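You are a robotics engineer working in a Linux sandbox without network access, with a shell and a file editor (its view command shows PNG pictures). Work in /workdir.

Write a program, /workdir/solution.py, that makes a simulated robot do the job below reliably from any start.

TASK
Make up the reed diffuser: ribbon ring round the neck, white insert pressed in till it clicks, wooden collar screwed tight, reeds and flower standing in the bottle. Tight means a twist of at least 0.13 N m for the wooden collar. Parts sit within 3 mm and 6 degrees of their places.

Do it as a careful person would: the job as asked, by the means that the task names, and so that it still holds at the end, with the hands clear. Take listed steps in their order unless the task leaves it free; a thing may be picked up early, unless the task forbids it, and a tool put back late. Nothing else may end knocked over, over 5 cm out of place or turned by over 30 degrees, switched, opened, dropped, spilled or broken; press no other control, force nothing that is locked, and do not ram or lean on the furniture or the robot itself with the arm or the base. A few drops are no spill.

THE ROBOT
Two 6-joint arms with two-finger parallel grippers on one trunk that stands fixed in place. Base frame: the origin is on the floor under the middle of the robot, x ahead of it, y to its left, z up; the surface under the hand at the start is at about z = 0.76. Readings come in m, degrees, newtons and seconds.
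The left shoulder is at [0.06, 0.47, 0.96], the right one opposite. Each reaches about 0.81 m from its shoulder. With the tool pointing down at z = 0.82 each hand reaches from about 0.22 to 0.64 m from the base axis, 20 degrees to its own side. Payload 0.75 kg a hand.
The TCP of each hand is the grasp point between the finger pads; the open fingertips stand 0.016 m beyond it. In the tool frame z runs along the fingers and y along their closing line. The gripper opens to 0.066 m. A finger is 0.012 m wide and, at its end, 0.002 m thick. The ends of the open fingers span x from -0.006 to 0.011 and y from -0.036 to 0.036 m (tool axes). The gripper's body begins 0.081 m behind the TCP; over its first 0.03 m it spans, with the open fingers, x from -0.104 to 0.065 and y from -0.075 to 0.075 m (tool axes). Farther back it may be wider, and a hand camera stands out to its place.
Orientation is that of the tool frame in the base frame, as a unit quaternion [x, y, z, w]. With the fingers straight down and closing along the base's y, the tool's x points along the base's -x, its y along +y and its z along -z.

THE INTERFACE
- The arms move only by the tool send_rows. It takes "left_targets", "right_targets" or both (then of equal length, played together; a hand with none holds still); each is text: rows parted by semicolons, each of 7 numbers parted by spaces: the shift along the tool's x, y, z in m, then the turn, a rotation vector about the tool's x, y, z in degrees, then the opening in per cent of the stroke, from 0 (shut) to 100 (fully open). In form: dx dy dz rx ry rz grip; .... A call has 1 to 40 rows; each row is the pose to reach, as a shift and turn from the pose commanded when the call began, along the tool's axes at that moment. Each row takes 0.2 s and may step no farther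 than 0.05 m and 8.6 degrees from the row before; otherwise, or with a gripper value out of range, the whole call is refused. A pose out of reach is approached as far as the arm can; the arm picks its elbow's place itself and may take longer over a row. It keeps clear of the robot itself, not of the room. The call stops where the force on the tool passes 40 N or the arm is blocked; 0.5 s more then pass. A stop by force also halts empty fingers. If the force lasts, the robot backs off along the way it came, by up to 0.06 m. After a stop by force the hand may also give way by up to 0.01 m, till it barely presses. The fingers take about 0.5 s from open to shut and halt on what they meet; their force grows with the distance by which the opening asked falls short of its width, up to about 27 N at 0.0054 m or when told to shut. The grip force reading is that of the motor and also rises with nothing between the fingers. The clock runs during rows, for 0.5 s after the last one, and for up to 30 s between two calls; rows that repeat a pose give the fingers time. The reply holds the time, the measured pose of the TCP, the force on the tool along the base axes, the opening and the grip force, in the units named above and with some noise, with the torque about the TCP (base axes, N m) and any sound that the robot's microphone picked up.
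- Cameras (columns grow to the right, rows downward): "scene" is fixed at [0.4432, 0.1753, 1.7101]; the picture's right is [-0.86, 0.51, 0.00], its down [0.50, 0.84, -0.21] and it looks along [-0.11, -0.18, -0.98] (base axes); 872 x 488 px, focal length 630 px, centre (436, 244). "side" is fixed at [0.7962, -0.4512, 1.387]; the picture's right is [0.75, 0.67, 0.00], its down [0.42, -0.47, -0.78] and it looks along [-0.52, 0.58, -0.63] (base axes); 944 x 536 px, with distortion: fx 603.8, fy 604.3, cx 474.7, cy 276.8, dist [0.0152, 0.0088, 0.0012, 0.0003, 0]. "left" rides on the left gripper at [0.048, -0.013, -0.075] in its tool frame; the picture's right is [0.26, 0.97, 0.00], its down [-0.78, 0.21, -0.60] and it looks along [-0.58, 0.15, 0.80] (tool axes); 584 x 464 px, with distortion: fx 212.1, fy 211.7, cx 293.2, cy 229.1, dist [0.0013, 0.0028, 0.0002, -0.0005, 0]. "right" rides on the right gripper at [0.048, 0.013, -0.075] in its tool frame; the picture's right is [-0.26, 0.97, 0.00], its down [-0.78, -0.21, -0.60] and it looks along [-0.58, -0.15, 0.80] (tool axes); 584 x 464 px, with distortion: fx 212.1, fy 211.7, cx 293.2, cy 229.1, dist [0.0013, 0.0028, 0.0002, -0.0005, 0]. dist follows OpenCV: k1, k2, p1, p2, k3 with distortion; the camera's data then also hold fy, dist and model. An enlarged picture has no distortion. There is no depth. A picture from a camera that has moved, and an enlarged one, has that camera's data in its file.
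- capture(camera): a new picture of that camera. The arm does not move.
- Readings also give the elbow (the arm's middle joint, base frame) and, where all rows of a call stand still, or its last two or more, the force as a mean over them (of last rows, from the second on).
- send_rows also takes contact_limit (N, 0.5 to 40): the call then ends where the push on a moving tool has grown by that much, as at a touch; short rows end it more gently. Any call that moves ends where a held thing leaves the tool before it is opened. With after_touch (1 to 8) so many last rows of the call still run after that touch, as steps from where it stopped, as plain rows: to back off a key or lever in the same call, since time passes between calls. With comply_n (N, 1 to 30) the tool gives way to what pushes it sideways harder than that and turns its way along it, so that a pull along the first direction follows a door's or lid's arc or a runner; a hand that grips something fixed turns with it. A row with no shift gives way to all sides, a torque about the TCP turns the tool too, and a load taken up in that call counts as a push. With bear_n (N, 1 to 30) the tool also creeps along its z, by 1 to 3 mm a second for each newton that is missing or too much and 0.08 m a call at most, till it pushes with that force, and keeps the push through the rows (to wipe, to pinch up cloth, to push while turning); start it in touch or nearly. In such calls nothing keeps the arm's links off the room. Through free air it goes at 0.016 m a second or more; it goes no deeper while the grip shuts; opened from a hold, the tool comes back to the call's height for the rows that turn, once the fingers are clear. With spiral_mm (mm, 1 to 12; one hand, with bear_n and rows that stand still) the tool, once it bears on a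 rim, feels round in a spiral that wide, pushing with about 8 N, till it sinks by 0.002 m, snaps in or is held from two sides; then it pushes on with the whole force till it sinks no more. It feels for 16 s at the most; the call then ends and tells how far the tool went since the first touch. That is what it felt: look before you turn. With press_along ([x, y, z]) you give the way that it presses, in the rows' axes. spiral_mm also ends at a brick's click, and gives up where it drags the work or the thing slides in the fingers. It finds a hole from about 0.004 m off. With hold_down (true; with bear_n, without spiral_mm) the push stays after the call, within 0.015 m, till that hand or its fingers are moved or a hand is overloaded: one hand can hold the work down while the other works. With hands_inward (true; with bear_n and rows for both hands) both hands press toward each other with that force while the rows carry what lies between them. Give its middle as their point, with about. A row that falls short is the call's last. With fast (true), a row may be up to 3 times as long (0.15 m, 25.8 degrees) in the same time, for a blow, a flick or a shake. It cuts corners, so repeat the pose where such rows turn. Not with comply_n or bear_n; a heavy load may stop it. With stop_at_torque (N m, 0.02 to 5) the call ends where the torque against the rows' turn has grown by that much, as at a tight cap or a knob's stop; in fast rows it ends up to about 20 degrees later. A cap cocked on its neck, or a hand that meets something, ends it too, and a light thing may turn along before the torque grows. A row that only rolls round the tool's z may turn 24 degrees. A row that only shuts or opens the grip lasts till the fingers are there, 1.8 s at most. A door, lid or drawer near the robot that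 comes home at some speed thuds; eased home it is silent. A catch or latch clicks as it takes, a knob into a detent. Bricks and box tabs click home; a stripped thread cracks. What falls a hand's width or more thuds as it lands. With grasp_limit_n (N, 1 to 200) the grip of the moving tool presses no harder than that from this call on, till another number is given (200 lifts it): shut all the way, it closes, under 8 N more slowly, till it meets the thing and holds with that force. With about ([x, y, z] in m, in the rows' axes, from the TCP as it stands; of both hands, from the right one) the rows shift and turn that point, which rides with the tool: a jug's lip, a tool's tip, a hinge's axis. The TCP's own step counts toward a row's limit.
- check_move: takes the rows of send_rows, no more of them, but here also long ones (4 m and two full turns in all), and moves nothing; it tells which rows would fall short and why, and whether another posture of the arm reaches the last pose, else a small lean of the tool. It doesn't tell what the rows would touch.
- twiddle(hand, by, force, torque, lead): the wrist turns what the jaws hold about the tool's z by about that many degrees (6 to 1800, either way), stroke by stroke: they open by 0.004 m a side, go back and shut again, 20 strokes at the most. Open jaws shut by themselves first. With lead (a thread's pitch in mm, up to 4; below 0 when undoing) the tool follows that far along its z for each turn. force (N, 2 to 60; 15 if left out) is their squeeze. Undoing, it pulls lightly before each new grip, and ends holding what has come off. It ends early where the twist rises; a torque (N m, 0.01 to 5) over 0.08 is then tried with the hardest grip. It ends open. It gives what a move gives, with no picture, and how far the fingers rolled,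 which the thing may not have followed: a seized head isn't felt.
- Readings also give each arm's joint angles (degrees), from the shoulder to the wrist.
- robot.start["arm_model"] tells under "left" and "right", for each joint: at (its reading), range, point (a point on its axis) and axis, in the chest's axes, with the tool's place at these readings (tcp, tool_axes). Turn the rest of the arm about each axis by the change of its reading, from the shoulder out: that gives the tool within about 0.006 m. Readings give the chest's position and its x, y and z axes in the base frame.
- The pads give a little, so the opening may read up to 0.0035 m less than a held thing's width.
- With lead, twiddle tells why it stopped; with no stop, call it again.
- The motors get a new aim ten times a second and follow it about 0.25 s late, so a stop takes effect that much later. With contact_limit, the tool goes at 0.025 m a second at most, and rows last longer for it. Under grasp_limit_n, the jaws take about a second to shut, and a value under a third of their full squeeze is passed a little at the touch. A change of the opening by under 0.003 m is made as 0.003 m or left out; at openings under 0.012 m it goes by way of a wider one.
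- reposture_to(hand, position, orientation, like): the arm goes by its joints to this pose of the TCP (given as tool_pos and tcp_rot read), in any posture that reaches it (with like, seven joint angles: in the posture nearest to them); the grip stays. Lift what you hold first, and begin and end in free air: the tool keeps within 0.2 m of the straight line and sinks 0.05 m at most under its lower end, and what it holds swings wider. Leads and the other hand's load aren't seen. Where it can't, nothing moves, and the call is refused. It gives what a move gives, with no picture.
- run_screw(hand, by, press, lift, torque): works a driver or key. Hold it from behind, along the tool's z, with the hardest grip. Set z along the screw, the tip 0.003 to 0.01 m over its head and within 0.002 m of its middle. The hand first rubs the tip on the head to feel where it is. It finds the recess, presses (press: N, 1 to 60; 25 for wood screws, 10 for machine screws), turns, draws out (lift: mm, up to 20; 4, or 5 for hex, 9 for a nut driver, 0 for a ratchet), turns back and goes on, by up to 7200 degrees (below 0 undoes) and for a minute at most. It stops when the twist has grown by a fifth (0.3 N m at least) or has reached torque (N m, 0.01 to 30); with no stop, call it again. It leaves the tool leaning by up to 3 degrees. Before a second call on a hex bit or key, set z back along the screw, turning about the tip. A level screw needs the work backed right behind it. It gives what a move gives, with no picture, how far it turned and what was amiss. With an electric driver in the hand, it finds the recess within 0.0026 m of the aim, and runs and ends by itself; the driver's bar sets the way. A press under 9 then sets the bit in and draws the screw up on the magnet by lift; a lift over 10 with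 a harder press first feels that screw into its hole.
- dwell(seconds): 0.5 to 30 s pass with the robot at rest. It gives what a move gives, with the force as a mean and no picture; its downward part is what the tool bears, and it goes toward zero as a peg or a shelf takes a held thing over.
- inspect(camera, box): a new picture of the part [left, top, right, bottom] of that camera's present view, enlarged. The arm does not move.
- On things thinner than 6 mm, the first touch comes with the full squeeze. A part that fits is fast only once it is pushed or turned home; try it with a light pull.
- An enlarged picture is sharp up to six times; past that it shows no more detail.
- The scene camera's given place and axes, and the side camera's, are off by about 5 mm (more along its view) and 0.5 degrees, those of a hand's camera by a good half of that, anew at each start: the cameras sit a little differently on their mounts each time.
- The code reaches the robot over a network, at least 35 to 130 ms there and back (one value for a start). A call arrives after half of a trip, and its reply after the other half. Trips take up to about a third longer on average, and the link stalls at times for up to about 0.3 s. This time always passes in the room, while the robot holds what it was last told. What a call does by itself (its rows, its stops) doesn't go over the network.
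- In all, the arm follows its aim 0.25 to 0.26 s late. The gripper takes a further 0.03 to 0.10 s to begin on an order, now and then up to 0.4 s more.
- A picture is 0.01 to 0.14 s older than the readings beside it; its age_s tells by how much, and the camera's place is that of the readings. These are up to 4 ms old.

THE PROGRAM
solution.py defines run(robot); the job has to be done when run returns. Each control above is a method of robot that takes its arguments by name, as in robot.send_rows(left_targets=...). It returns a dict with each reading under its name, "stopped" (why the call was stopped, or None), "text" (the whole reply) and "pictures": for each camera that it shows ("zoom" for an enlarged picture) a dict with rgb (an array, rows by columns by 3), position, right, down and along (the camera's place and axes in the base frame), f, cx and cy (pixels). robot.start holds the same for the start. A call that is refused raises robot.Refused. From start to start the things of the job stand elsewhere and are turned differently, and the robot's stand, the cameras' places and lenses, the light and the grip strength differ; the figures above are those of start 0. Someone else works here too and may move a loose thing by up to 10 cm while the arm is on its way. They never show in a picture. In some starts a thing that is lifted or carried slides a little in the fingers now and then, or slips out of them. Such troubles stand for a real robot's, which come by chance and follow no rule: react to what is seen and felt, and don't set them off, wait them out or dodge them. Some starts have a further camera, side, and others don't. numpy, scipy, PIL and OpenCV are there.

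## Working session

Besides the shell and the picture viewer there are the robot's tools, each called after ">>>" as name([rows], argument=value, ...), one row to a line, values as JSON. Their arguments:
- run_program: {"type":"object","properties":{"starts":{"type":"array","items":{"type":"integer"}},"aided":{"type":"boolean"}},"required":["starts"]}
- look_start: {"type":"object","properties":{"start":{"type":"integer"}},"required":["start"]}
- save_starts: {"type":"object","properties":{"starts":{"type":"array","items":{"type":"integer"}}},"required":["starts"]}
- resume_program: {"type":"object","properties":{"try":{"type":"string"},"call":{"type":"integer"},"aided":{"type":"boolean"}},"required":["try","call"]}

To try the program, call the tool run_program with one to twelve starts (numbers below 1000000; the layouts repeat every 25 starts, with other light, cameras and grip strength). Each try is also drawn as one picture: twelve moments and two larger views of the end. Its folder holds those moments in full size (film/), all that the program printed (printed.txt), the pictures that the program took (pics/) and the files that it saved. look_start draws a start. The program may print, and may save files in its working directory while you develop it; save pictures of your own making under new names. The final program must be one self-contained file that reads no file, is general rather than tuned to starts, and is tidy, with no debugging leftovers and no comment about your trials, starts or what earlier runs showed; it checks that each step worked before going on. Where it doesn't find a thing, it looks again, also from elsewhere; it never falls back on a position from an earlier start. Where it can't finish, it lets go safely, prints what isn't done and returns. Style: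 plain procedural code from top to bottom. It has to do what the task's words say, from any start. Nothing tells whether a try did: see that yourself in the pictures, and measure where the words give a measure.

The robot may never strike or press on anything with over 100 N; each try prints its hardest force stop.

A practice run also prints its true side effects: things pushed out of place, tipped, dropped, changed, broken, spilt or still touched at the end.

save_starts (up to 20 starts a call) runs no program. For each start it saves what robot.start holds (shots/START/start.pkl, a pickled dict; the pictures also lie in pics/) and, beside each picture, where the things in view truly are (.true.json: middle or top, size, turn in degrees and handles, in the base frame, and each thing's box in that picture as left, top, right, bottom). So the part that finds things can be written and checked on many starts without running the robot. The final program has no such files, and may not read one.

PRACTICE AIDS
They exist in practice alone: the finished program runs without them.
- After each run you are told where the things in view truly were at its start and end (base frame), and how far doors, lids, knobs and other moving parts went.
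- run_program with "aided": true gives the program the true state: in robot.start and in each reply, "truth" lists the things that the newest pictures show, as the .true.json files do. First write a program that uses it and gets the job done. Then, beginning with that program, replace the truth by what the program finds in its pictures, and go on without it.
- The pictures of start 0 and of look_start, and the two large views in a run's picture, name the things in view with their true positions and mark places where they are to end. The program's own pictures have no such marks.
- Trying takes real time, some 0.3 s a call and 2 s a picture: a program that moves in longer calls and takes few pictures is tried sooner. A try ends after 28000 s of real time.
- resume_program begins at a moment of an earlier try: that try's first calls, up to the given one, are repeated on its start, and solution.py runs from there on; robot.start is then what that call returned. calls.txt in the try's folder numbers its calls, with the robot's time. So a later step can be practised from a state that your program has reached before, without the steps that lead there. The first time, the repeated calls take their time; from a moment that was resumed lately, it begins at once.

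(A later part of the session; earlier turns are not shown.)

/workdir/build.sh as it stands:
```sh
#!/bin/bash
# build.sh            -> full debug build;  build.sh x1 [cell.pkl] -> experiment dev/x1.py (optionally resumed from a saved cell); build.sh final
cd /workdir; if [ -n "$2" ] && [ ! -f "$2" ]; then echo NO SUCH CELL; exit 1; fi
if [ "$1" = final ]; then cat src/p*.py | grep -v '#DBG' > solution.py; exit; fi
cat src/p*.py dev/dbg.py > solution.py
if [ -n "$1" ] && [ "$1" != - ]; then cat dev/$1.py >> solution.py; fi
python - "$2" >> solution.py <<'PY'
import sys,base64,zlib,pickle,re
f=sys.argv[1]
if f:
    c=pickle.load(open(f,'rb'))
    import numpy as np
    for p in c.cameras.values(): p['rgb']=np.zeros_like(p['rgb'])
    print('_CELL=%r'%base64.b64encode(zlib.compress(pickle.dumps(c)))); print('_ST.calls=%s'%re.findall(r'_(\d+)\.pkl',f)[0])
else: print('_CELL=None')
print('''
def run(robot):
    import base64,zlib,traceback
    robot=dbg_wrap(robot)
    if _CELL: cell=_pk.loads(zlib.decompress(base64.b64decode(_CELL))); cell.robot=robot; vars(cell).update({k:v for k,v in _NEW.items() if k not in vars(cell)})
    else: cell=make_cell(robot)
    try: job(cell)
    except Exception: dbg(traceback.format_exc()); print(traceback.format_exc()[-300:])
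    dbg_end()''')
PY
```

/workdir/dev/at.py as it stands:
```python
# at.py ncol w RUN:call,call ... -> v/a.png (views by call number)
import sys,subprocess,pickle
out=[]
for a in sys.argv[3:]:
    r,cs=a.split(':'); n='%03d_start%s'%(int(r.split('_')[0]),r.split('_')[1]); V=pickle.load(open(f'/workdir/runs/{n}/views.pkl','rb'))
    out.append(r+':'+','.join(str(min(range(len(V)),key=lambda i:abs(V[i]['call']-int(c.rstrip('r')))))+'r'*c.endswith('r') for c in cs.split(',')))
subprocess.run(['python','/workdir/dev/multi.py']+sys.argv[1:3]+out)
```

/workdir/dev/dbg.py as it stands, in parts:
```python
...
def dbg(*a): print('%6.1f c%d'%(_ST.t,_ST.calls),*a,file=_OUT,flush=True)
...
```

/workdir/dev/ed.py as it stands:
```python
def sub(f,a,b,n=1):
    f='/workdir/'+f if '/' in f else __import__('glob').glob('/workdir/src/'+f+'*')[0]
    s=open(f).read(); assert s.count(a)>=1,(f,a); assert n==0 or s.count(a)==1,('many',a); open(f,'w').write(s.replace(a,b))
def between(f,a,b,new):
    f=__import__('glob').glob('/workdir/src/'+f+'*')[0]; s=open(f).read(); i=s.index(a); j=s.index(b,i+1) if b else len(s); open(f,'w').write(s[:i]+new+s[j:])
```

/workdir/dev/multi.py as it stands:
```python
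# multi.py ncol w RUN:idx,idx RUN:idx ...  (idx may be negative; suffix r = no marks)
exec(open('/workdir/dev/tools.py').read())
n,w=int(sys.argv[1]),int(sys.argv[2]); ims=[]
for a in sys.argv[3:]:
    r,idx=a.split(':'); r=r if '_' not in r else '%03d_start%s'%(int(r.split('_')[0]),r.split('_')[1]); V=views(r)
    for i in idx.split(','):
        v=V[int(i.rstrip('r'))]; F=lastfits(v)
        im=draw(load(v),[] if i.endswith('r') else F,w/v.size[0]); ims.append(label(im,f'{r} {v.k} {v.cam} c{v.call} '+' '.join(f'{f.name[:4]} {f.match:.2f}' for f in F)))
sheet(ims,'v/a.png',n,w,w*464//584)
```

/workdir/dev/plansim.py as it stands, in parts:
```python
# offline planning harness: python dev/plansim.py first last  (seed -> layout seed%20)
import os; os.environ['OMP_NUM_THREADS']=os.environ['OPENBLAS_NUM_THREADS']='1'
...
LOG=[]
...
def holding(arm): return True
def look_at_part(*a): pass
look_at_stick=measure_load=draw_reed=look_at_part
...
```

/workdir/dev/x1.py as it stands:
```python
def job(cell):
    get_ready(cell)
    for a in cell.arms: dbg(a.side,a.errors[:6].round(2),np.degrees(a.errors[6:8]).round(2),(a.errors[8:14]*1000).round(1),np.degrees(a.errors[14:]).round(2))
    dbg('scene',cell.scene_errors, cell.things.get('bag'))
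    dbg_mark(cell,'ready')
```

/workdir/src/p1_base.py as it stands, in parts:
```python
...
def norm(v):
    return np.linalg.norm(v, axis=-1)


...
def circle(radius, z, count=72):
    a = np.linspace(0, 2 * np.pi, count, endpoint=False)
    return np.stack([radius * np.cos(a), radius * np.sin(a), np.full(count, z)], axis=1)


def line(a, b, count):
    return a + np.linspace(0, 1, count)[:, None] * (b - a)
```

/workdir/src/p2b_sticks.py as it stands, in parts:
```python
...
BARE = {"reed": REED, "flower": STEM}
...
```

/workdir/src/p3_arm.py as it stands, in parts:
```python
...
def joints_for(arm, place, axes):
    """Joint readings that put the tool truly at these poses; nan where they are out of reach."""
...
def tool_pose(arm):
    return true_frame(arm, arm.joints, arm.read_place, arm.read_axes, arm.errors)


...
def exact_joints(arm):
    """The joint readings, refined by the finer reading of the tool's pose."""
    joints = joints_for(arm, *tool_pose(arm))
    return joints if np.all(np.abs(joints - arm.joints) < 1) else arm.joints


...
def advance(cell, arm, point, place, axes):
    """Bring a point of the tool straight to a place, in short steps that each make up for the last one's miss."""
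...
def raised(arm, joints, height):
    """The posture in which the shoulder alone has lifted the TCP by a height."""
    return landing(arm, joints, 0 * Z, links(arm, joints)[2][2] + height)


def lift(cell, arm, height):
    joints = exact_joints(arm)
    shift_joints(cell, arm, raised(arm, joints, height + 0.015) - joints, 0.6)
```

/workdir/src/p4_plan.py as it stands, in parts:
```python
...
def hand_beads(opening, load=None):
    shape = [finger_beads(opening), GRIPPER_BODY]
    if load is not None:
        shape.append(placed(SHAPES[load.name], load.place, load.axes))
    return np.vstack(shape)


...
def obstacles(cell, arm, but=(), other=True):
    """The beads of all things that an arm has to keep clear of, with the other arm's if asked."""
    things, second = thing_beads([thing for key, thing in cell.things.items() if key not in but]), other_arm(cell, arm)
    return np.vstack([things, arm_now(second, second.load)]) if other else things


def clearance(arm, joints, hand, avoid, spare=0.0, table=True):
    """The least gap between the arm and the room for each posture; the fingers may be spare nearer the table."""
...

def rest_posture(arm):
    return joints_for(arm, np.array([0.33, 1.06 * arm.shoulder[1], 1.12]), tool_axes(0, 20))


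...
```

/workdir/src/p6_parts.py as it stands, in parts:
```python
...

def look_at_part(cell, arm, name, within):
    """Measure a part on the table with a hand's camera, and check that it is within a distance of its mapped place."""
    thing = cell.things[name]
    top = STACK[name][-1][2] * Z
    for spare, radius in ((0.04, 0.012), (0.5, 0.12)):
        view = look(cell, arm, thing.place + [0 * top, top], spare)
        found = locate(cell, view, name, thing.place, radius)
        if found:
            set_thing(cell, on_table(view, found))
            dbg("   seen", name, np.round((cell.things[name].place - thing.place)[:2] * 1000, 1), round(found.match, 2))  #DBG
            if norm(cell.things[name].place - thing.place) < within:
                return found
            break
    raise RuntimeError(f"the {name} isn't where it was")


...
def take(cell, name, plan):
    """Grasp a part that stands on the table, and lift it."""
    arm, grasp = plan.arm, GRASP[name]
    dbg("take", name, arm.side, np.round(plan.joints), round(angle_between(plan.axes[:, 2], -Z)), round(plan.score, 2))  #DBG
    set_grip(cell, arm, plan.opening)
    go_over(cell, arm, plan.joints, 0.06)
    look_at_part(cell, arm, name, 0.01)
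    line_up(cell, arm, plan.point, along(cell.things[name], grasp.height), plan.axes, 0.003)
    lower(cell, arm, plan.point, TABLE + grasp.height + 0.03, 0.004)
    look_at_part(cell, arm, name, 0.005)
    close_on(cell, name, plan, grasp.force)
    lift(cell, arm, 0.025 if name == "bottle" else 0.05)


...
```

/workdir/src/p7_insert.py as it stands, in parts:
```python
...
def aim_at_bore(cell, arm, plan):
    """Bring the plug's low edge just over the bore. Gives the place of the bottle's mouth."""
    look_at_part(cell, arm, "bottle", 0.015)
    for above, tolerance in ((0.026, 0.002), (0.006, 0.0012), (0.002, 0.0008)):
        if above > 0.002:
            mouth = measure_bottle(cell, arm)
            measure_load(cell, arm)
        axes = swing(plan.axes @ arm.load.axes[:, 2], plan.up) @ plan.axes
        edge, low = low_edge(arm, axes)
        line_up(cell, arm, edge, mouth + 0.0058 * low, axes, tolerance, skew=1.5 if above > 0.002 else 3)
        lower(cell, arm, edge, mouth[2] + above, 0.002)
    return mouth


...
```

```bash
cd /workdir && cat src/p9a_sticks.py
```

```text
# ---------------------------------------------------------------- the reeds and the flower

# Heights of a stick's tip over the standing sticks, over the hole and in it, and of the fingers when they let go.
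OVER_STICKS, OVER_HOLE, IN_HOLE, LET_GO = 0.210, 0.145, 0.122, 0.218
# How far from its tip a stick is held, from the best to the worst: for the bottle, and just to move it.
HIGH_GRIPS, ANY_GRIPS = (0.178, 0.184, 0.168), (0.178, 0.160, 0.140, 0.120, 0.100, 0.080)
# The tool's leans and rolls against a stick, from the best to the worst.
FROM_THE_SIDE = [(70, 180), (55, 180), (85, 180), (40, 180)]
FROM_ABOVE = [(90, 180), (90, 0), (80, 180), (80, 0), (105, 180), (105, 0), (120, 180), (120, 0)]


def gripped_at(load):
    return -load.place @ load.axes[:, 2]


def plan_entry(cell, arm, load):
    """How a hand can lower a stick into the bottle on the shoulder's arc, which leans it outward as it sinks."""
    hole = along(cell.things["bottle"], IN_HOLE)
    descent = RAISE * np.degrees((IN_HOLE + gripped_at(load) - LET_GO) / norm(hole - arm.shoulder))
    axes = turn(2, np.arange(0, 360, 7.5)) @ turn(1, 180) @ swing(load.axes[:, 2], -Z)
    waist = np.nan_to_num(joints_for(arm, hole - axes @ load.place, axes)[:, 0]) * arm.mirror[0]
    axes = spin(np.radians(4) * turn(2, waist)[..., 1]) @ axes
    joints = joints_for(arm, hole - axes @ load.place, axes)
    plan = best_pose(cell, arm, 0 * Z, *links(arm, joints - descent)[2:], hand_beads(STROKE), ("reeds",))
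    if plan.score > 0:
        plan.joints = plan.joints + descent
        plan.axes = links(arm, plan.joints)[3]
        plan.up = plan.axes @ load.axes[:, 2]
    return plan


def plan_stick(cell, key, grips=HIGH_GRIPS):
    """The best hand and way to take a stick, from the side if it stands and from above if it lies; None if there is none."""
    stick, plans = cell.things[key], []
    lies = stick.axes[2, 2] < 0.7
    for order, length in enumerate(grips if lies else grips[:1]):
        place, opening = along(stick, length), 0.015 if lies else 0.026
        point = (FINGERTIP - min(0.012, place[2] - TABLE - 0.0005)) * Z
        for rank, (lean, roll) in enumerate(FROM_ABOVE if lies else FROM_THE_SIDE):
            axes = stick.axes @ tool_axes(np.arange(0, 360, 7.5), lean, roll)
            downward = (axes[:, 2, 2] < 0) & (np.abs(axes[:, 2, 1]) < (0.5 if stick.name == "flower" else 0.14))
            load = Record(place=point - length * stick.axes[:, 2] @ axes[0], axes=axes[0].T @ stick.axes)
            for arm in cell.arms:
                plan = best_pose(cell, arm, point, place, axes, hand_beads(opening), (key,), downward | (not lies))
                if plan.score > 0 and grips is HIGH_GRIPS:
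                    plan.score = min(plan.score, plan_entry(cell, arm, load).score)
                plan.score -= 0.05 * rank + 0.05 * order
                plan.key, plan.length, plan.opening = key, length, opening
                plans.append(plan)
        if any(plan.score > 1.4 for plan in plans):
            break
    return best_plan(plans)


def fit_block(cell, view, rise):
    found = cell.things["block"]
    for reach in (0.012, 0.004):
        found = refit(cell, view, found, reach=reach, slack=(0.01, 0.01, rise), lean=1.0)
    dbg("   block", round(found.match, 2), found.count, np.round((found.place - cell.things["block"].place) * 1000, 1))  #DBG
    return found


def look_at_stick(cell, arm, key):
    """Measure where a stick lies, or the block in which it stands, with a hand's camera."""
    stick = cell.things[key]
    if key in BARE:
        found = refit_stick(look(cell, arm), stick, 0.015)
    else:
        view = look(cell, arm, cell.things["block"].place, 0.11)
        found = fit_block(cell, view, 0.003)
        sure = found.good and found.count >= (30 if norm(found.place - cell.things["block"].place) < 0.005 else 70)
        found = sure and Record(full=found.full, **vars(on_table(view, found)))
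    if not found:
        raise RuntimeError(f"the {stick.name} isn't where it was")
    set_thing(cell, found)
    dbg("   seen", key, np.round((along(cell.things[key], 0.178) - along(stick, 0.178)) * 1000, 1))  #DBG


def block_stays(cell, arm):
    """Whether the block is still on the table, as the scene camera sees it, or else the hand that has no reed."""
    block, watcher = cell.things["block"], other_arm(cell, arm)
    corners = block.place + np.array([[x, y, 1] for x in (-0.5, 0.5) for y in (-0.5, 0.5)]) * BLOCK @ block.axes.T
    for looker, edges in ((None, 80), (watcher, 45), (watcher, 25)):
        if looker:
            set_grip(cell, watcher, STROKE)
            travel(cell, watcher, vantages(cell, watcher, corners, arm_now(arm))[0], margin=0.04)
        found = fit_block(cell, look(cell, looker, block.place, 0.11), 0.02)
        if found.good and found.count >= edges:
            return found.place[2] < TABLE + 0.008
    return False


def draw_reed(cell, arm):
    """Draw a reed straight up, nearly out of its hole. If it binds there and the light block comes along, put both back."""
    place, axes = tool_pose(arm)
    advance(cell, arm, 0 * Z, place + 0.019 * Z, axes)
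    stays = block_stays(cell, arm)
    dbg_true("block")  #DBG
    if not stays:
        advance(cell, arm, 0 * Z, place, axes)
        set_grip(cell, arm, 0.026)
        arm.load = None
        raise RuntimeError("the reed sticks in the block")


def take_stick(cell, plan):
    """Grasp a stick near its top, and lift it."""
    arm, key = plan.arm, plan.key
    dbg("take", key, arm.side, np.round(plan.joints), round(angle_between(plan.axes[:, 2], -Z)), round(plan.score, 2), plan.length)  #DBG
    set_grip(cell, arm, STROKE)
    go_over(cell, arm, plan.joints, 0.07)
    before = cell.things[key]
    look_at_stick(cell, arm, key)
    stick = cell.things[key]
    place, axes = along(stick, plan.length), swing(before.axes[:, 2], stick.axes[:, 2]) @ plan.axes
    roomy = merits(cell, arm, plan.point, place, axes[None], hand_beads(0.028), (key,))[1][0] > 0.2
    set_grip(cell, arm, 0.028 if roomy else plan.opening)
    line_up(cell, arm, plan.point, place, axes, 0.0015)
    short = lower(cell, arm, plan.point, place[2], 0.001)
    dbg("   at stick", roomy, np.round((point_now(arm, plan.point) - place) @ axes * 1000, 1))  #DBG
    if short > 0.005:
        raise RuntimeError(f"the hand doesn't get down to the {stick.name}")
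    set_grip(cell, arm, 0, 15)
    hold(arm, stick)
    arm.load.place[1] -= along(arm.load, plan.length)[1]
    dbg("   opening", arm.opening)  #DBG
    if not holding(arm):
        raise RuntimeError(f"the hand missed the {stick.name}")
    if key not in BARE:
        draw_reed(cell, arm)
        cell.things["block"].full.remove(key)
    del cell.things[key]
    lift(cell, arm, 0.06)


def vantages(cell, arm, points, avoid):
    """Two postures from which a hand's camera looks down on an upright row of points, from unlike sides.

    The best backdrop is the cloth, and the worst the robot's black trunk.
    """
    random, tries, middle = cell.random, 6000, points.mean(axis=0)
    bearing = heading(middle - arm.shoulder) + random.uniform(-80, 80, tries)
    sight = turn(2, bearing)[..., 0] * random.uniform(0.12, 0.28, (tries, 1)) - Z * random.uniform(0.1, 0.26, (tries, 1))
    axes = tool_axes(bearing + random.uniform(-40, 40, tries), random.uniform(0, 90, tries), random.uniform(0, 360, tries))
    joints = joints_for(arm, middle - sight - axes @ arm.mount[0], axes)
    facing = angle_between(axes @ arm.mount[1][:, 2], sight) < 35
    joints = joints[facing & (range_left(joints) > 4) & (np.abs(joints[:, 3]) < 100)][:500]
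    gaps = clearance(arm, joints, hand_beads(arm.opening), np.vstack([obstacles(cell, arm), avoid]))
    able, corner = [], table_grid()[0, 0]
    for posture, gap in zip(joints[gaps > 0.035], gaps[gaps > 0.035]):
        pose = links(arm, posture)[2:]
        view = lens(cell, arm, pose)
        screens = np.vstack([placed(finger_beads(arm.opening) + [0, 0, 0, 0.004], *pose), avoid])
        beyond = at_height(view, points, TABLE) - corner
        backdrop = sample(cell.cloth, beyond[:, 1::-1] / GRID, outside=0.3) - 0.7 * (beyond[:, 0] < 0.03)
        plain = backdrop * ~behind(view.eye, 3 * points - 2 * view.eye, screens)
        shown = np.mean((~behind(view.eye, points, screens) & in_view(view, project(view, points), 25)) * (0.55 + 0.45 * plain))
        able.append((posture, view.eye - middle, 2 * shown + 5 * min(gap, 0.06) - norm(view.eye - middle)))
    if len(able) < 2:
        raise RuntimeError(f"the {arm.side} hand finds no place to watch from")
    joints, eyes, merit = [np.array(column) for column in zip(*able)]
    apart = np.abs(np.sin(np.radians(heading(eyes)[:, None] - heading(eyes))))
    score = merit[:, None] + merit + 2 * np.minimum(apart, 0.8) - 0.002 * np.abs(joints[:, None] - joints).max(axis=2)
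    pair = np.unravel_index(np.argmax(score), score.shape)
    dbg("   vantages", len(able), np.round(merit[list(pair)], 2), round(apart[pair], 2), np.round(eyes[list(pair)], 2).tolist())  #DBG
    return list(joints[list(pair)])


def watch_stick(cell, arm, lengths, reach):
    """Find a stretch of the stick in a hand with the other hand's camera, gauged by the collar.

    Gives the normal and the offset of the plane through the camera in which the stick lies.
    """
    ends, collar = along(carried(arm), lengths), cell.things["collar"]
    for spare in (reach, 0.1):
        view, found = look(cell, other_arm(cell, arm), np.vstack([ends, collar.place]), 0.02 + spare), collar
        for width in (0.012, 0.005, 0.002):
            found = refit(cell, view, found, reach=width, slack=(0.004, 0.004, 0.002), lean=1.0)
        if found.match < 0.4:
            raise RuntimeError("the bottle isn't where it was")
        shift, sight = along(collar, 0.015) - along(found, 0.015), unit(along(found, 0.015) - view.eye)
        view.eye = view.eye + shift - sight * (shift @ sight)
        seen = trace(view, arm.load.name, *ends, spare, min(spare, 0.02))
        dbg("   watch", round(found.match, 2), np.round(shift * 1000, 1), round(seen.match, 2))  #DBG
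        if seen.match > 0.42:
            normal = unit(np.cross(seen.a - view.eye, seen.b - view.eye))
            return np.r_[normal, normal @ view.eye]
    raise RuntimeError(f"the {arm.load.name} has slipped in the fingers")


def measure_stick(cell, arm, postures, reach):
    """Measure how a hand holds its stick, from two postures of the other hand. Gives by how many degrees it has swung."""
    stick, planes = carried(arm), []
    lengths = [max(TABLE + OVER_HOLE - 0.01 - stick.place[2], 0), gripped_at(arm.load) - 0.012]
    postures.reverse()
    for joints in postures:
        if norm(other_arm(cell, arm).aim - joints) > 1:
            travel(cell, other_arm(cell, arm), joints, margin=0.04)
        planes.append(watch_stick(cell, arm, lengths, reach))
    planes, way = np.array(planes), stick.axes[:, 2]
    low, top = [np.linalg.solve(np.vstack([planes[:, :3], way]), np.r_[planes[:, 3], end @ way]) for end in along(stick, lengths)]
    dbg("   stick", np.round((np.array([low, top]) - along(stick, lengths)) * 1000, 1).tolist())  #DBG
    hold(arm, stick_at(stick.name, top - lengths[1] * unit(top - low), top))
    return angle_between(top - low, way)


def right_in_hole(cell, arm, hole, lean):
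    """Turn a stick about the hole with the wrist alone, till it leans by so many degrees and its tip is off the wall."""
    before = carried(arm)
    up = np.radians(lean) * unit(before.axes[:2, 2])

    def misfit(change):
        stick = carried(arm, links(arm, joints + np.r_[0, 0, 0, change])[2:])
        off = along(stick, (hole - stick.place)[2] / stick.axes[2, 2]) - hole
        return np.r_[off[:2] / 0.0007, (stick.axes[:2, 2] - up) / 0.03, (stick.place - before.place)[2] / 0.004, change / 10]

    for share in (0.5, 0.8):
        joints = exact_joints(arm)
        follow(cell, arm, list(line(arm.aim, arm.aim + share * np.r_[0, 0, 0, least_squares(misfit, np.zeros(3)).x], 5)[1:]))
        joints = exact_joints(arm)  #DBG
        dbg("   righted", np.round(misfit(np.zeros(3))[:5] * [0.7, 0.7, 1.7, 1.7, 4], 1))  #DBG


def aim_stick(cell, arm, plan, postures, target):
    """Bring a stick's tip over the collar so that it sinks onto a target. Gives whether it is well aimed."""
    def miss():
        return point_at(arm, landing(arm, exact_joints(arm), arm.load.place, target[2]), arm.load.place) - target

    line_up(cell, arm, arm.load.place, target, swing(plan.axes @ arm.load.axes[:, 2], plan.up) @ plan.axes, 0.001, skew=2)
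    lower(cell, arm, arm.load.place, carried(arm).place[2] - 0.008, 0.003)
    if not feel_down(cell, arm, arm.load.place, TABLE + OVER_HOLE, 0.012):
        return False
    measure_stick(cell, arm, postures, 0.012)
    dbg("   miss", np.round(miss() * 1000, 1))  #DBG
    for _ in range(4):
        if 0.0012 < norm(miss()) < 0.008:
            wrist_turn(cell, arm, arm.load.place, 0 * Z, -0.7 * miss())
            dbg("   nudged", np.round(miss() * 1000, 1))  #DBG
    return norm(miss()) < 0.003


def sink_stick(cell, arm, postures, hole):
    """Feel a stick through the hole and on down. Gives whether it went in; its tip may land on the insert or on other sticks."""
    if not feel_down(cell, arm, arm.load.place, TABLE + 0.1, 0.003):
        return False
    measure_stick(cell, arm, postures, 0.012)
    dbg("   through", np.round((along(carried(arm), (hole - carried(arm).place)[2]) - hole) * 1000, 1))  #DBG
    return norm(along(carried(arm), (hole - carried(arm).place)[2]) - hole) < HOLE["collar"] \
        and feel_down(cell, arm, arm.load.place, TABLE + LET_GO - gripped_at(arm.load), 0.005)


def views_from(cell, arm, postures, place):
    """Enlarged views of a place from each of some postures."""
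    views = []
    postures.reverse()
    for joints in postures:
        if norm(arm.aim - joints) > 1:
            travel(cell, arm, joints, margin=0.04)
        views.append(look(cell, arm, place, 0.06))
    return views


def head_stays_up(cell, arm, postures):
    """Open the hand on the flower's stem. Gives whether its head stays up, as the other hand sees it before and after."""
    watcher, head, squares, sums = other_arm(cell, arm), along(carried(arm), STEM + HEAD / 2), 0, 0
    views = views_from(cell, watcher, postures, head)
    set_grip(cell, arm, STROKE)
    send(cell, arm, [arm.aim] * 5)
    for before, after in zip(views[::-1], views_from(cell, watcher, postures, head)):
        half = int(0.014 * before.focal[0] / norm(head - before.eye))
        patch = cv2.getRectSubPix(before.image, (2 * half + 1,) * 2, project(before, head).tolist())
        _, match, _, corner = cv2.minMaxLoc(cv2.matchTemplate(after.image, patch, cv2.TM_CCOEFF_NORMED))
        dbg("   head match", round(match, 2))  #DBG
        if match < 0.75:
            return False
        sight = ray(after, np.array(corner) + half)
        across = np.eye(3) - np.outer(sight, sight)
        squares, sums = squares + across, sums + across @ after.eye
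    dbg("   head moved", np.round((np.linalg.solve(squares, sums) - head) * 1000, 1))  #DBG
    return np.linalg.solve(squares, sums)[2] > head[2] - 0.010


def let_stick_go(cell, arm):
    set_grip(cell, arm, STROKE if arm.load.name == "flower" else 0.03)
    arm.load = None
    slide(cell, arm, 0.015 * Z - 0.07 * tool_pose(arm)[1][:, 2])


def stand_in_bottle(cell, arm):
    """Lower the stick in a hand through the collar's hole, watched by the other hand, and let go."""
    name, watcher, hole = arm.load.name, other_arm(cell, arm), along(cell.things["bottle"], IN_HOLE)
    plan = plan_entry(cell, arm, arm.load)
    if plan.score < 0:
        raise RuntimeError(f"the hand can't hold the {name} over the bottle")
    dbg("entry", name, arm.side, np.round(plan.joints), round(plan.score, 2))  #DBG
    park(cell, watcher)
    set_grip(cell, watcher, STROKE)
    travel(cell, arm, landing(arm, plan.joints, arm.load.place, TABLE + OVER_STICKS + 0.02), pace=0.7)
    centres, radii = arm_beads(arm, plan.joints + np.array([[-9], [0], [10]]) * RAISE, hand_beads(0.01))
    postures = vantages(cell, watcher, line(hole, hole + 0.22 * Z, 12), beads(centres.reshape(-1, 3), np.tile(radii, 3)))
    # The hole is freest on the side from which the standing reeds lean away.
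    for bearing in (180, 135, 225, 180, 90, 270, 0):
        if measure_stick(cell, arm, postures, 0.04) > 10 or not holding(arm):
            raise RuntimeError(f"the {name} has slipped in the fingers")
        if aim_stick(cell, arm, plan, postures, hole + 0.0025 * turn(2, bearing) @ cell.lean) and sink_stick(cell, arm, postures, hole):
            break
        dbg_stick(cell, arm, "blocked")  #DBG
        lift(cell, arm, TABLE + OVER_STICKS - carried(arm).place[2])
    else:
        raise RuntimeError(f"the {name} doesn't go into the bottle")
    right_in_hole(cell, arm, hole, 7 if name == "reed" else 0)
    dbg_stick(cell, arm, "in")  #DBG
    if name == "flower" and head_stays_up(cell, arm, postures):
        set_grip(cell, arm, 0, 8)
        raise RuntimeError("the flower has jammed between the reeds")
    cell.lean = unit(carried(arm).axes[:, 2] * [1, 1, 0])
    let_stick_go(cell, arm)
    cell.fitted.append("reeds" if name == "reed" else name)
    set_thing(cell, cell.things["bottle"])
    dbg_stick(cell, arm, "free")  #DBG
    park(cell, watcher)


def lay_down(cell, arm):
    """Lay the stick in a hand on a free strip of the table, if there is one."""
    spots, way, length = free_spots(cell, carried(arm)), arm.load.axes[:, 2], gripped_at(arm.load)
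    axes, grip = tool_axes(BEARINGS, 0) @ swing(way, np.sign(way[0]) * X), along(arm.load, length)
    for place in spots:
        strips = place + (axes @ way)[:, None] * (np.linspace(0.02, 0.21, 5) - length)[:, None]
        free = norm(strips[:, :, None] - spots).min(axis=2).max(axis=1) < 0.018
        plan = free.any() and best_pose(cell, arm, grip, place + 0.022 * Z, axes, hand_beads(0.03), allowed=free)
        if plan and plan.score > 1.5:
            name = arm.load.name
            go_over(cell, arm, plan.joints, 0.05)
            line_up(cell, arm, grip, place + 0.022 * Z, plan.axes, 0.005, skew=3)
            lower(cell, arm, grip, TABLE + (0.02 if name == "flower" else 0.014), 0.003)
            set_grip(cell, arm, 0.02)
            cell.things[name], arm.load = carried(arm), None
            lift(cell, arm, 0.06)
            search(cell, [name])
            return


def shift_stick(cell, key):
    """Move a stick that lies on the table to a free strip of it."""
    plan = plan_stick(cell, key, ANY_GRIPS)
    if plan is None:
        raise RuntimeError(f"no hand gets at the {key}")
    take_stick(cell, plan)
    lay_down(cell, plan.arm)


def put_stick(cell, name):
    """Stand a reed or the flower in the bottle. One that lies too near another thing is moved first."""
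    for moved in (False, True):
        if holder_of(cell, name) is None:
            plan = best_plan([plan_stick(cell, key) for key, thing in cell.things.items() if thing.name == name])
            if name in cell.things and not moved and (plan is None or plan.score < 1.1):
                shift_stick(cell, name)
            elif plan is None:
                raise RuntimeError(f"no hand can bring the {name} to the bottle")
            else:
                take_stick(cell, plan)
    stand_in_bottle(cell, holder_of(cell, name))
```

```bash
cd /workdir && sed -n 505,575p runs/077_start54/out.txt | grep -v "feel" | cut -c1-230; python dev/at.py 3 560 77_64:241,242,322,323 77_58:534 77_54:708; sed -n 425,453p runs/077_start58/out.txt | cut -c1-140 | grep -E "TRUE|side|screw"
```

```text
 817.5 c668    watch 0.88 [ 0.6 -1.5  1. ] 0.93
 817.5 c668    travel left 0 2 [  13.   37.   35.   49.  101. -149.] [0.088 0.07 ]
 820.5 c670    watch 0.78 [2.3 1.2 4.7] 0.86
 820.5 c670    stick [[1.5, -0.3, -0.1], [-0.7, 1.1, -0.0]]
 820.5 c670    through [-0.3 -3.8 -0.1]
 834.1 c683    righted [ 1.2 -1.8  2.   2.9 -2.1]
 835.5 c684    righted [0.9 1.1 1.  2.3 0.7]
 835.5 c685    in bottle [0.485, 0.09, 0.819] 0 [([-4.0, 3.0, 47.0], 9), ([1.0, 3.0, 47.0], 9), ([3.0, 3.0, 78.0], 10)]
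 838.6 c688    free bottle [0.485, 0.09, 0.819] 0 [([-4.0, 3.0, 47.0], 9), ([1.0, 3.0, 47.0], 9), ([3.0, -1.0, 47.0], 11)]
 838.6 c688    travel left 0 2 [ -8. -29. 109.   3.  80.  -7.] [0.07  0.221]
 844.1 c689    travel right 0 2 [ -8. -28. 108.   2.  80.  -7.] [0.078 0.221]
 848.7 c692    survey block [ 0.4789 -0.0739  0.76  ] []
 848.7 c692 MARK s9
 848.7 c692 STEP the flower
 848.7 c692 take flower left [ 54.  28. 107.   2.  48.  41.] 6 1.83 0.178
 852.8 c693    travel left 0 2 [ 54.  18. 107.   2.  48.  41.] [0.221 0.054]
 856.2 c695    seen flower [-0.  -0.1  0. ]
 857.3 c696    line_up [ 0.8 -4.8 -0. ] [-0.7 -0.3  0. ]
 858.9 c697    line_up [-3.5  4.7 -0. ] [0.6 0.6 0.4]
 860.3 c698    line_up [ 0.4 -0.1 -0. ] [ 0.2 -0.  -0.1]
 864.5 c702    at stick True [2.3 0.5 0.3]
 866.3 c703    opening 0.0028
 868.4 c704 entry flower left [ 63.  40.  67. -91.  84. -77.] 1.82
 869.4 c705    travel left 1 3 [ 63.  29.  67. -91.  84. -77.] [-0.006  0.03 ]
 877.0 c706    vantages 97 [1.04 1.11] 0.45 [[0.09, -0.16, 0.18], [0.01, -0.23, 0.16]]
 877.0 c706    travel right 0 2 [23. 37. 52. 65. 79. 46.] [0.221 0.115]
 881.1 c708 TROUBLE the bottle isn't where it was
 881.1 c709    TRUE ring [0.5011 0.0702 0.8515] yaw -159.0 tilt 0
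 881.1 c709    TRUE insert [0.502  0.071  0.8675] yaw -97.0 tilt 0
 881.1 c709    TRUE collar [0.502 0.071 0.863] yaw 6.0 tilt 0
 881.1 c709    TRUE bottle [0.502 0.071 0.76 ] yaw -92.0 tilt 0
 881.1 c709    TRUE flower [0.493, 0.102, 1.098] yaw 123.0 tilt 13
 881.1 c709    TRUE reeds [([0.498, 0.073, 0.866], 9), ([0.502, 0.074, 0.866], 9), ([0.505, 0.071, 0.866], 11)]
 881.1 c709 MARK t1
 881.1 c709    travel left 0 2 [ -8. -29. 109.   3.  80.  -7.] [0.03  0.221]
 887.5 c711    travel right 0 2 [ -8. -28. 108.   2.  80.  -7.] [0.177 0.221]
 890.8 c714    survey bottle [0.5012 0.0698 0.76  ] 
 890.8 c715    survey block [ 0.4789 -0.0739  0.76  ] []
 890.8 c715 entry flower left [ 61.  35.  76. -97.  67. -71.] 1.82
 895.1 c716    travel left 0 2 [ 61.  24.  76. -97.  67. -71.] [0.221 0.03 ]
 902.3 c717    vantages 147 [0.72 1.13] 0.74 [[-0.07, -0.16, 0.19], [0.08, -0.17, 0.12]]
 902.3 c717    travel right 0 2 [25. 52. 39. 76. 69. 88.] [0.221 0.1  ]
 907.2 c719    watch 0.89 [-0.1  3.1  0.3] 0.78
 907.2 c719    travel right 0 2 [35. 34. 38. 31. 79. 34.] [0.099 0.05 ]
 911.0 c721    watch 0.86 [ 0.6  2.5 -1.2] 0.72
 911.0 c721    stick [[34.0, 0.8, 1.3], [1.1, 0.1, 0.0]]
 911.0 c721 TROUBLE the flower has slipped in the fingers
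 911.0 c722    TRUE ring [0.5011 0.0702 0.8515] yaw -159.0 tilt 0
 911.0 c722    TRUE insert [0.502  0.071  0.8675] yaw -97.0 tilt 0
 911.0 c722    TRUE collar [0.502 0.071 0.863] yaw 6.0 tilt 0
 911.0 c722    TRUE bottle [0.502 0.071 0.76 ] yaw -92.0 tilt 0
 911.0 c722    TRUE flower [0.51, 0.079, 1.097] yaw 108.0 tilt 14
 911.0 c722    TRUE reeds [([0.498, 0.073, 0.866], 9), ([0.502, 0.074, 0.866], 9), ([0.505, 0.071, 0.866], 11)]
 911.0 c722 MARK t2
 911.0 c722    travel left 1 3 [ -8. -29. 109.   3.  80.  -7.] [0.043 0.221]
 604.0 c517 screw right [ 66.  42.  59.  -2.  81. -11.] 90 0.51 0.081 [42. 56. 68. 65. 95. 51.]
 611.7 c520    side view 0.71 [-2.6  1.   2.8]
 641.9 c546    TRUE ring [0.2928 0.0246 0.8555] yaw -143.0 tilt 4
 641.9 c546    TRUE insert [0.294  0.025  0.8685] yaw 129.0 tilt 5
 641.9 c546    TRUE collar [0.294 0.024 0.87 ] yaw 172.0 tilt 5
 641.9 c546    TRUE bottle [0.291 0.028 0.762] yaw -101.0 tilt 5
 641.9 c546    TRUE flower [0.298, -0.178, 0.772] yaw -135.0 tilt 85
 641.9 c546    TRUE reeds [([0.297, -0.051, 0.859], 1), ([0.298, -0.127, 0.859], 1), ([0.349, -0.051, 0.859], 1)]
```

View /workdir/v/a.png

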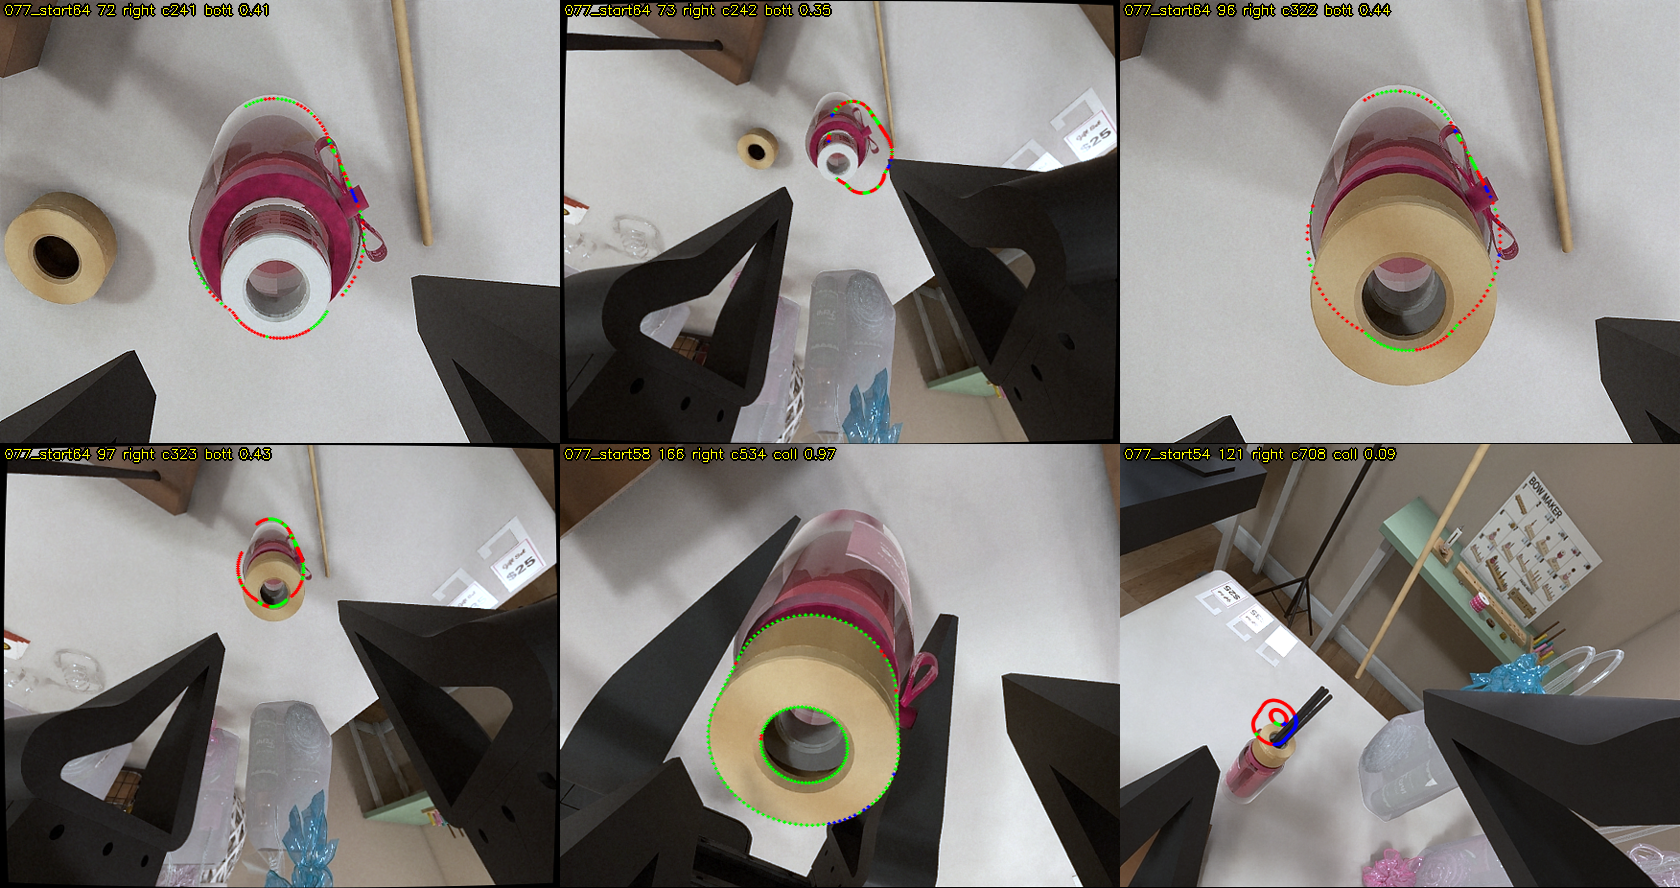

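```bash
cd /workdir && cat > v/e.py <<'E'
exec(open('/workdir/dev/ed.py').read())
sub('p4','''def rest_posture(arm):''','''def lift_clear(cell, arm, height):
    """Lift a load on the shoulder's arc or, where that would brush something, along the clearest slant."""
    joints, (place, axes) = exact_joints(arm), tool_pose(arm)
    hand, avoid = hand_beads(arm.opening, arm.load), obstacles(cell, arm)
    ends = place + np.vstack([circle(0.02, height, 8), height * Z])
    ways = [line(joints, raised(arm, joints, height + 0.015), 6)] + [joints_for(arm, line(place, end, 6), axes) for end in ends]
    gaps = [clearance(arm, way, hand, avoid, table=False)[1:].min() for way in ways]
    dbg("   lift", np.round(1000 * np.array(gaps)))  #DBG
    if gaps[0] > min(0.01, max(gaps) - 0.004):
        lift(cell, arm, height)
    else:
        advance(cell, arm, 0 * Z, ends[np.argmax(gaps[1:])], axes)


def rest_posture(arm):''')
sub('p6','''    lift(cell, arm, 0.025 if name == "bottle" else 0.05)''','''    lift_clear(cell, arm, 0.025 if name == "bottle" else 0.05)''')
sub('p9a','''    del cell.things[key]
    lift(cell, arm, 0.06)''','''    del cell.things[key]
    (lift_clear if key in BARE else lift)(cell, arm, 0.06)''')
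sub('p6','''def look_at_part(cell, arm, name, within):
    """Measure a part on the table with a hand's camera, and check that it is within a distance of its mapped place."""''',
'''def look_at_part(cell, arm, name, within, must_show=True):
    """Measure a part on the table with a hand's camera, and check that it is within a distance of its mapped place."""''')
sub('p6','''            if norm(cell.things[name].place - thing.place) < within:
                return found
            break
    raise RuntimeError(f"the {name} isn't where it was")''','''            break
    if norm(cell.things[name].place - thing.place) > within or (must_show and not found):
        raise RuntimeError(f"the {name} isn't where it was")''')
sub('p6','''    look_at_part(cell, arm, "bottle", 0.015)
    bottle = cell.things["bottle"]
    seat, best''','''    look_at_part(cell, arm, "bottle", 0.015, must_show=False)  # From above, the part may hide most of the glass.
    bottle = cell.things["bottle"]
    seat, best''')
sub('dev/plansim.py','def look_at_part(*a): pass','def look_at_part(*a,**k): pass\n_adv=advance\ndef advance(cell,arm,*a): LOG.append("slant"); _adv(cell,arm,*a)')
E
python v/e.py; grep -n "look_at_part" src/*.py | grep -v def | grep -E "=|return"; cat v/o1.txt | tail -n +10 | cut -c1-300
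```

```text
src/p6_parts.py:312:    look_at_part(cell, arm, "bottle", 0.015, must_show=False)  # From above, the part may hide most of the glass.
```

```bash
cd /workdir && ps aux | grep plansim | head -3; wc -l v/o1.txt; ./build.sh x32 runs/077_start66/cell_s3_130.pkl && echo ok
```

```text
agent    16051  0.0  0.0   4320  2672 ?        S    03:24   0:00 grep plansim
11 v/o1.txt
ok
```

>>> resume_program(try="077_start66", call=130, aided=true)

```text
start 66: the program ran to its end; ended at 1060 s after 707 calls; force stops 0; side effects: none; picture: runs/078_start66/film.png
truly, at the start (base frame, m): diffuser bottle middle [0.321, 0.096, 0.819], turned -15.0 degrees; ribbon ring middle [0.317, 0.227, 0.764], turned 169.0 degrees; reed middle [0.369, 0.013, 0.859], turned -101.0 degrees; reed middle [0.355, -0.06, 0.859], turned -101.0 degrees; reed middle [0.42, 0.003, 0.859], turned -101.0 degrees; wood flower middle [0.446, 0.123, 0.771], turned -153.0 degrees; neck insert middle [0.474, -0.073, 0.766], turned 73.0 degrees; wooden collar middle [0.499, 0.125, 0.772], turned -143.0 degrees; reed block middle [0.387, -0.029, 0.777], turned -101.0 degrees; 25 dollar hang tag middle [0.338, 0.387, 0.76], turned 177.0 degrees; 35 dollar hang tag middle [0.395, 0.387, 0.76], turned 180.0 degrees; 50 dollar hang tag middle [0.453, 0.387, 0.76], turned -177.0 degrees; fern gift bow middle [0.703, 0.291, 0.986], turned -88.0 degrees; fern gift bag front handle middle [0.721, 0.295, 1.003], turned -88.0 degrees; fern gift bag back handle middle [0.767, 0.3, 1.009], turned -90.0 degrees; clear cap middle [0.75, 0.259, 0.934], turned -86.0 degrees
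truly, at the end (base frame, m): diffuser bottle middle [0.332, 0.119, 0.819], turned 1.0 degrees; ribbon ring middle [0.333, 0.118, 0.856], turned 61.0 degrees; reed middle [0.335, 0.123, 0.867], turned 108.0 degrees; reed middle [0.335, 0.116, 0.866], turned 122.0 degrees; reed middle [0.329, 0.116, 0.866], turned -90.0 degrees; wood flower middle [0.33, 0.118, 0.889], turned 110.0 degrees; neck insert middle [0.332, 0.119, 0.874], turned 179.0 degrees; wooden collar middle [0.332, 0.119, 0.875], turned 179.0 degrees; 25 dollar hang tag middle [0.338, 0.387, 0.76], turned 177.0 degrees; 35 dollar hang tag middle [0.395, 0.387, 0.76], turned 180.0 degrees; 50 dollar hang tag middle [0.453, 0.387, 0.76], turned -177.0 degrees; fern gift bow middle [0.703, 0.291, 0.986], turned -88.0 degrees
Trouble: the reed has slipped in the fingers.
Trouble: the reed has slipped in the fingers.
end 1059.7 837
```

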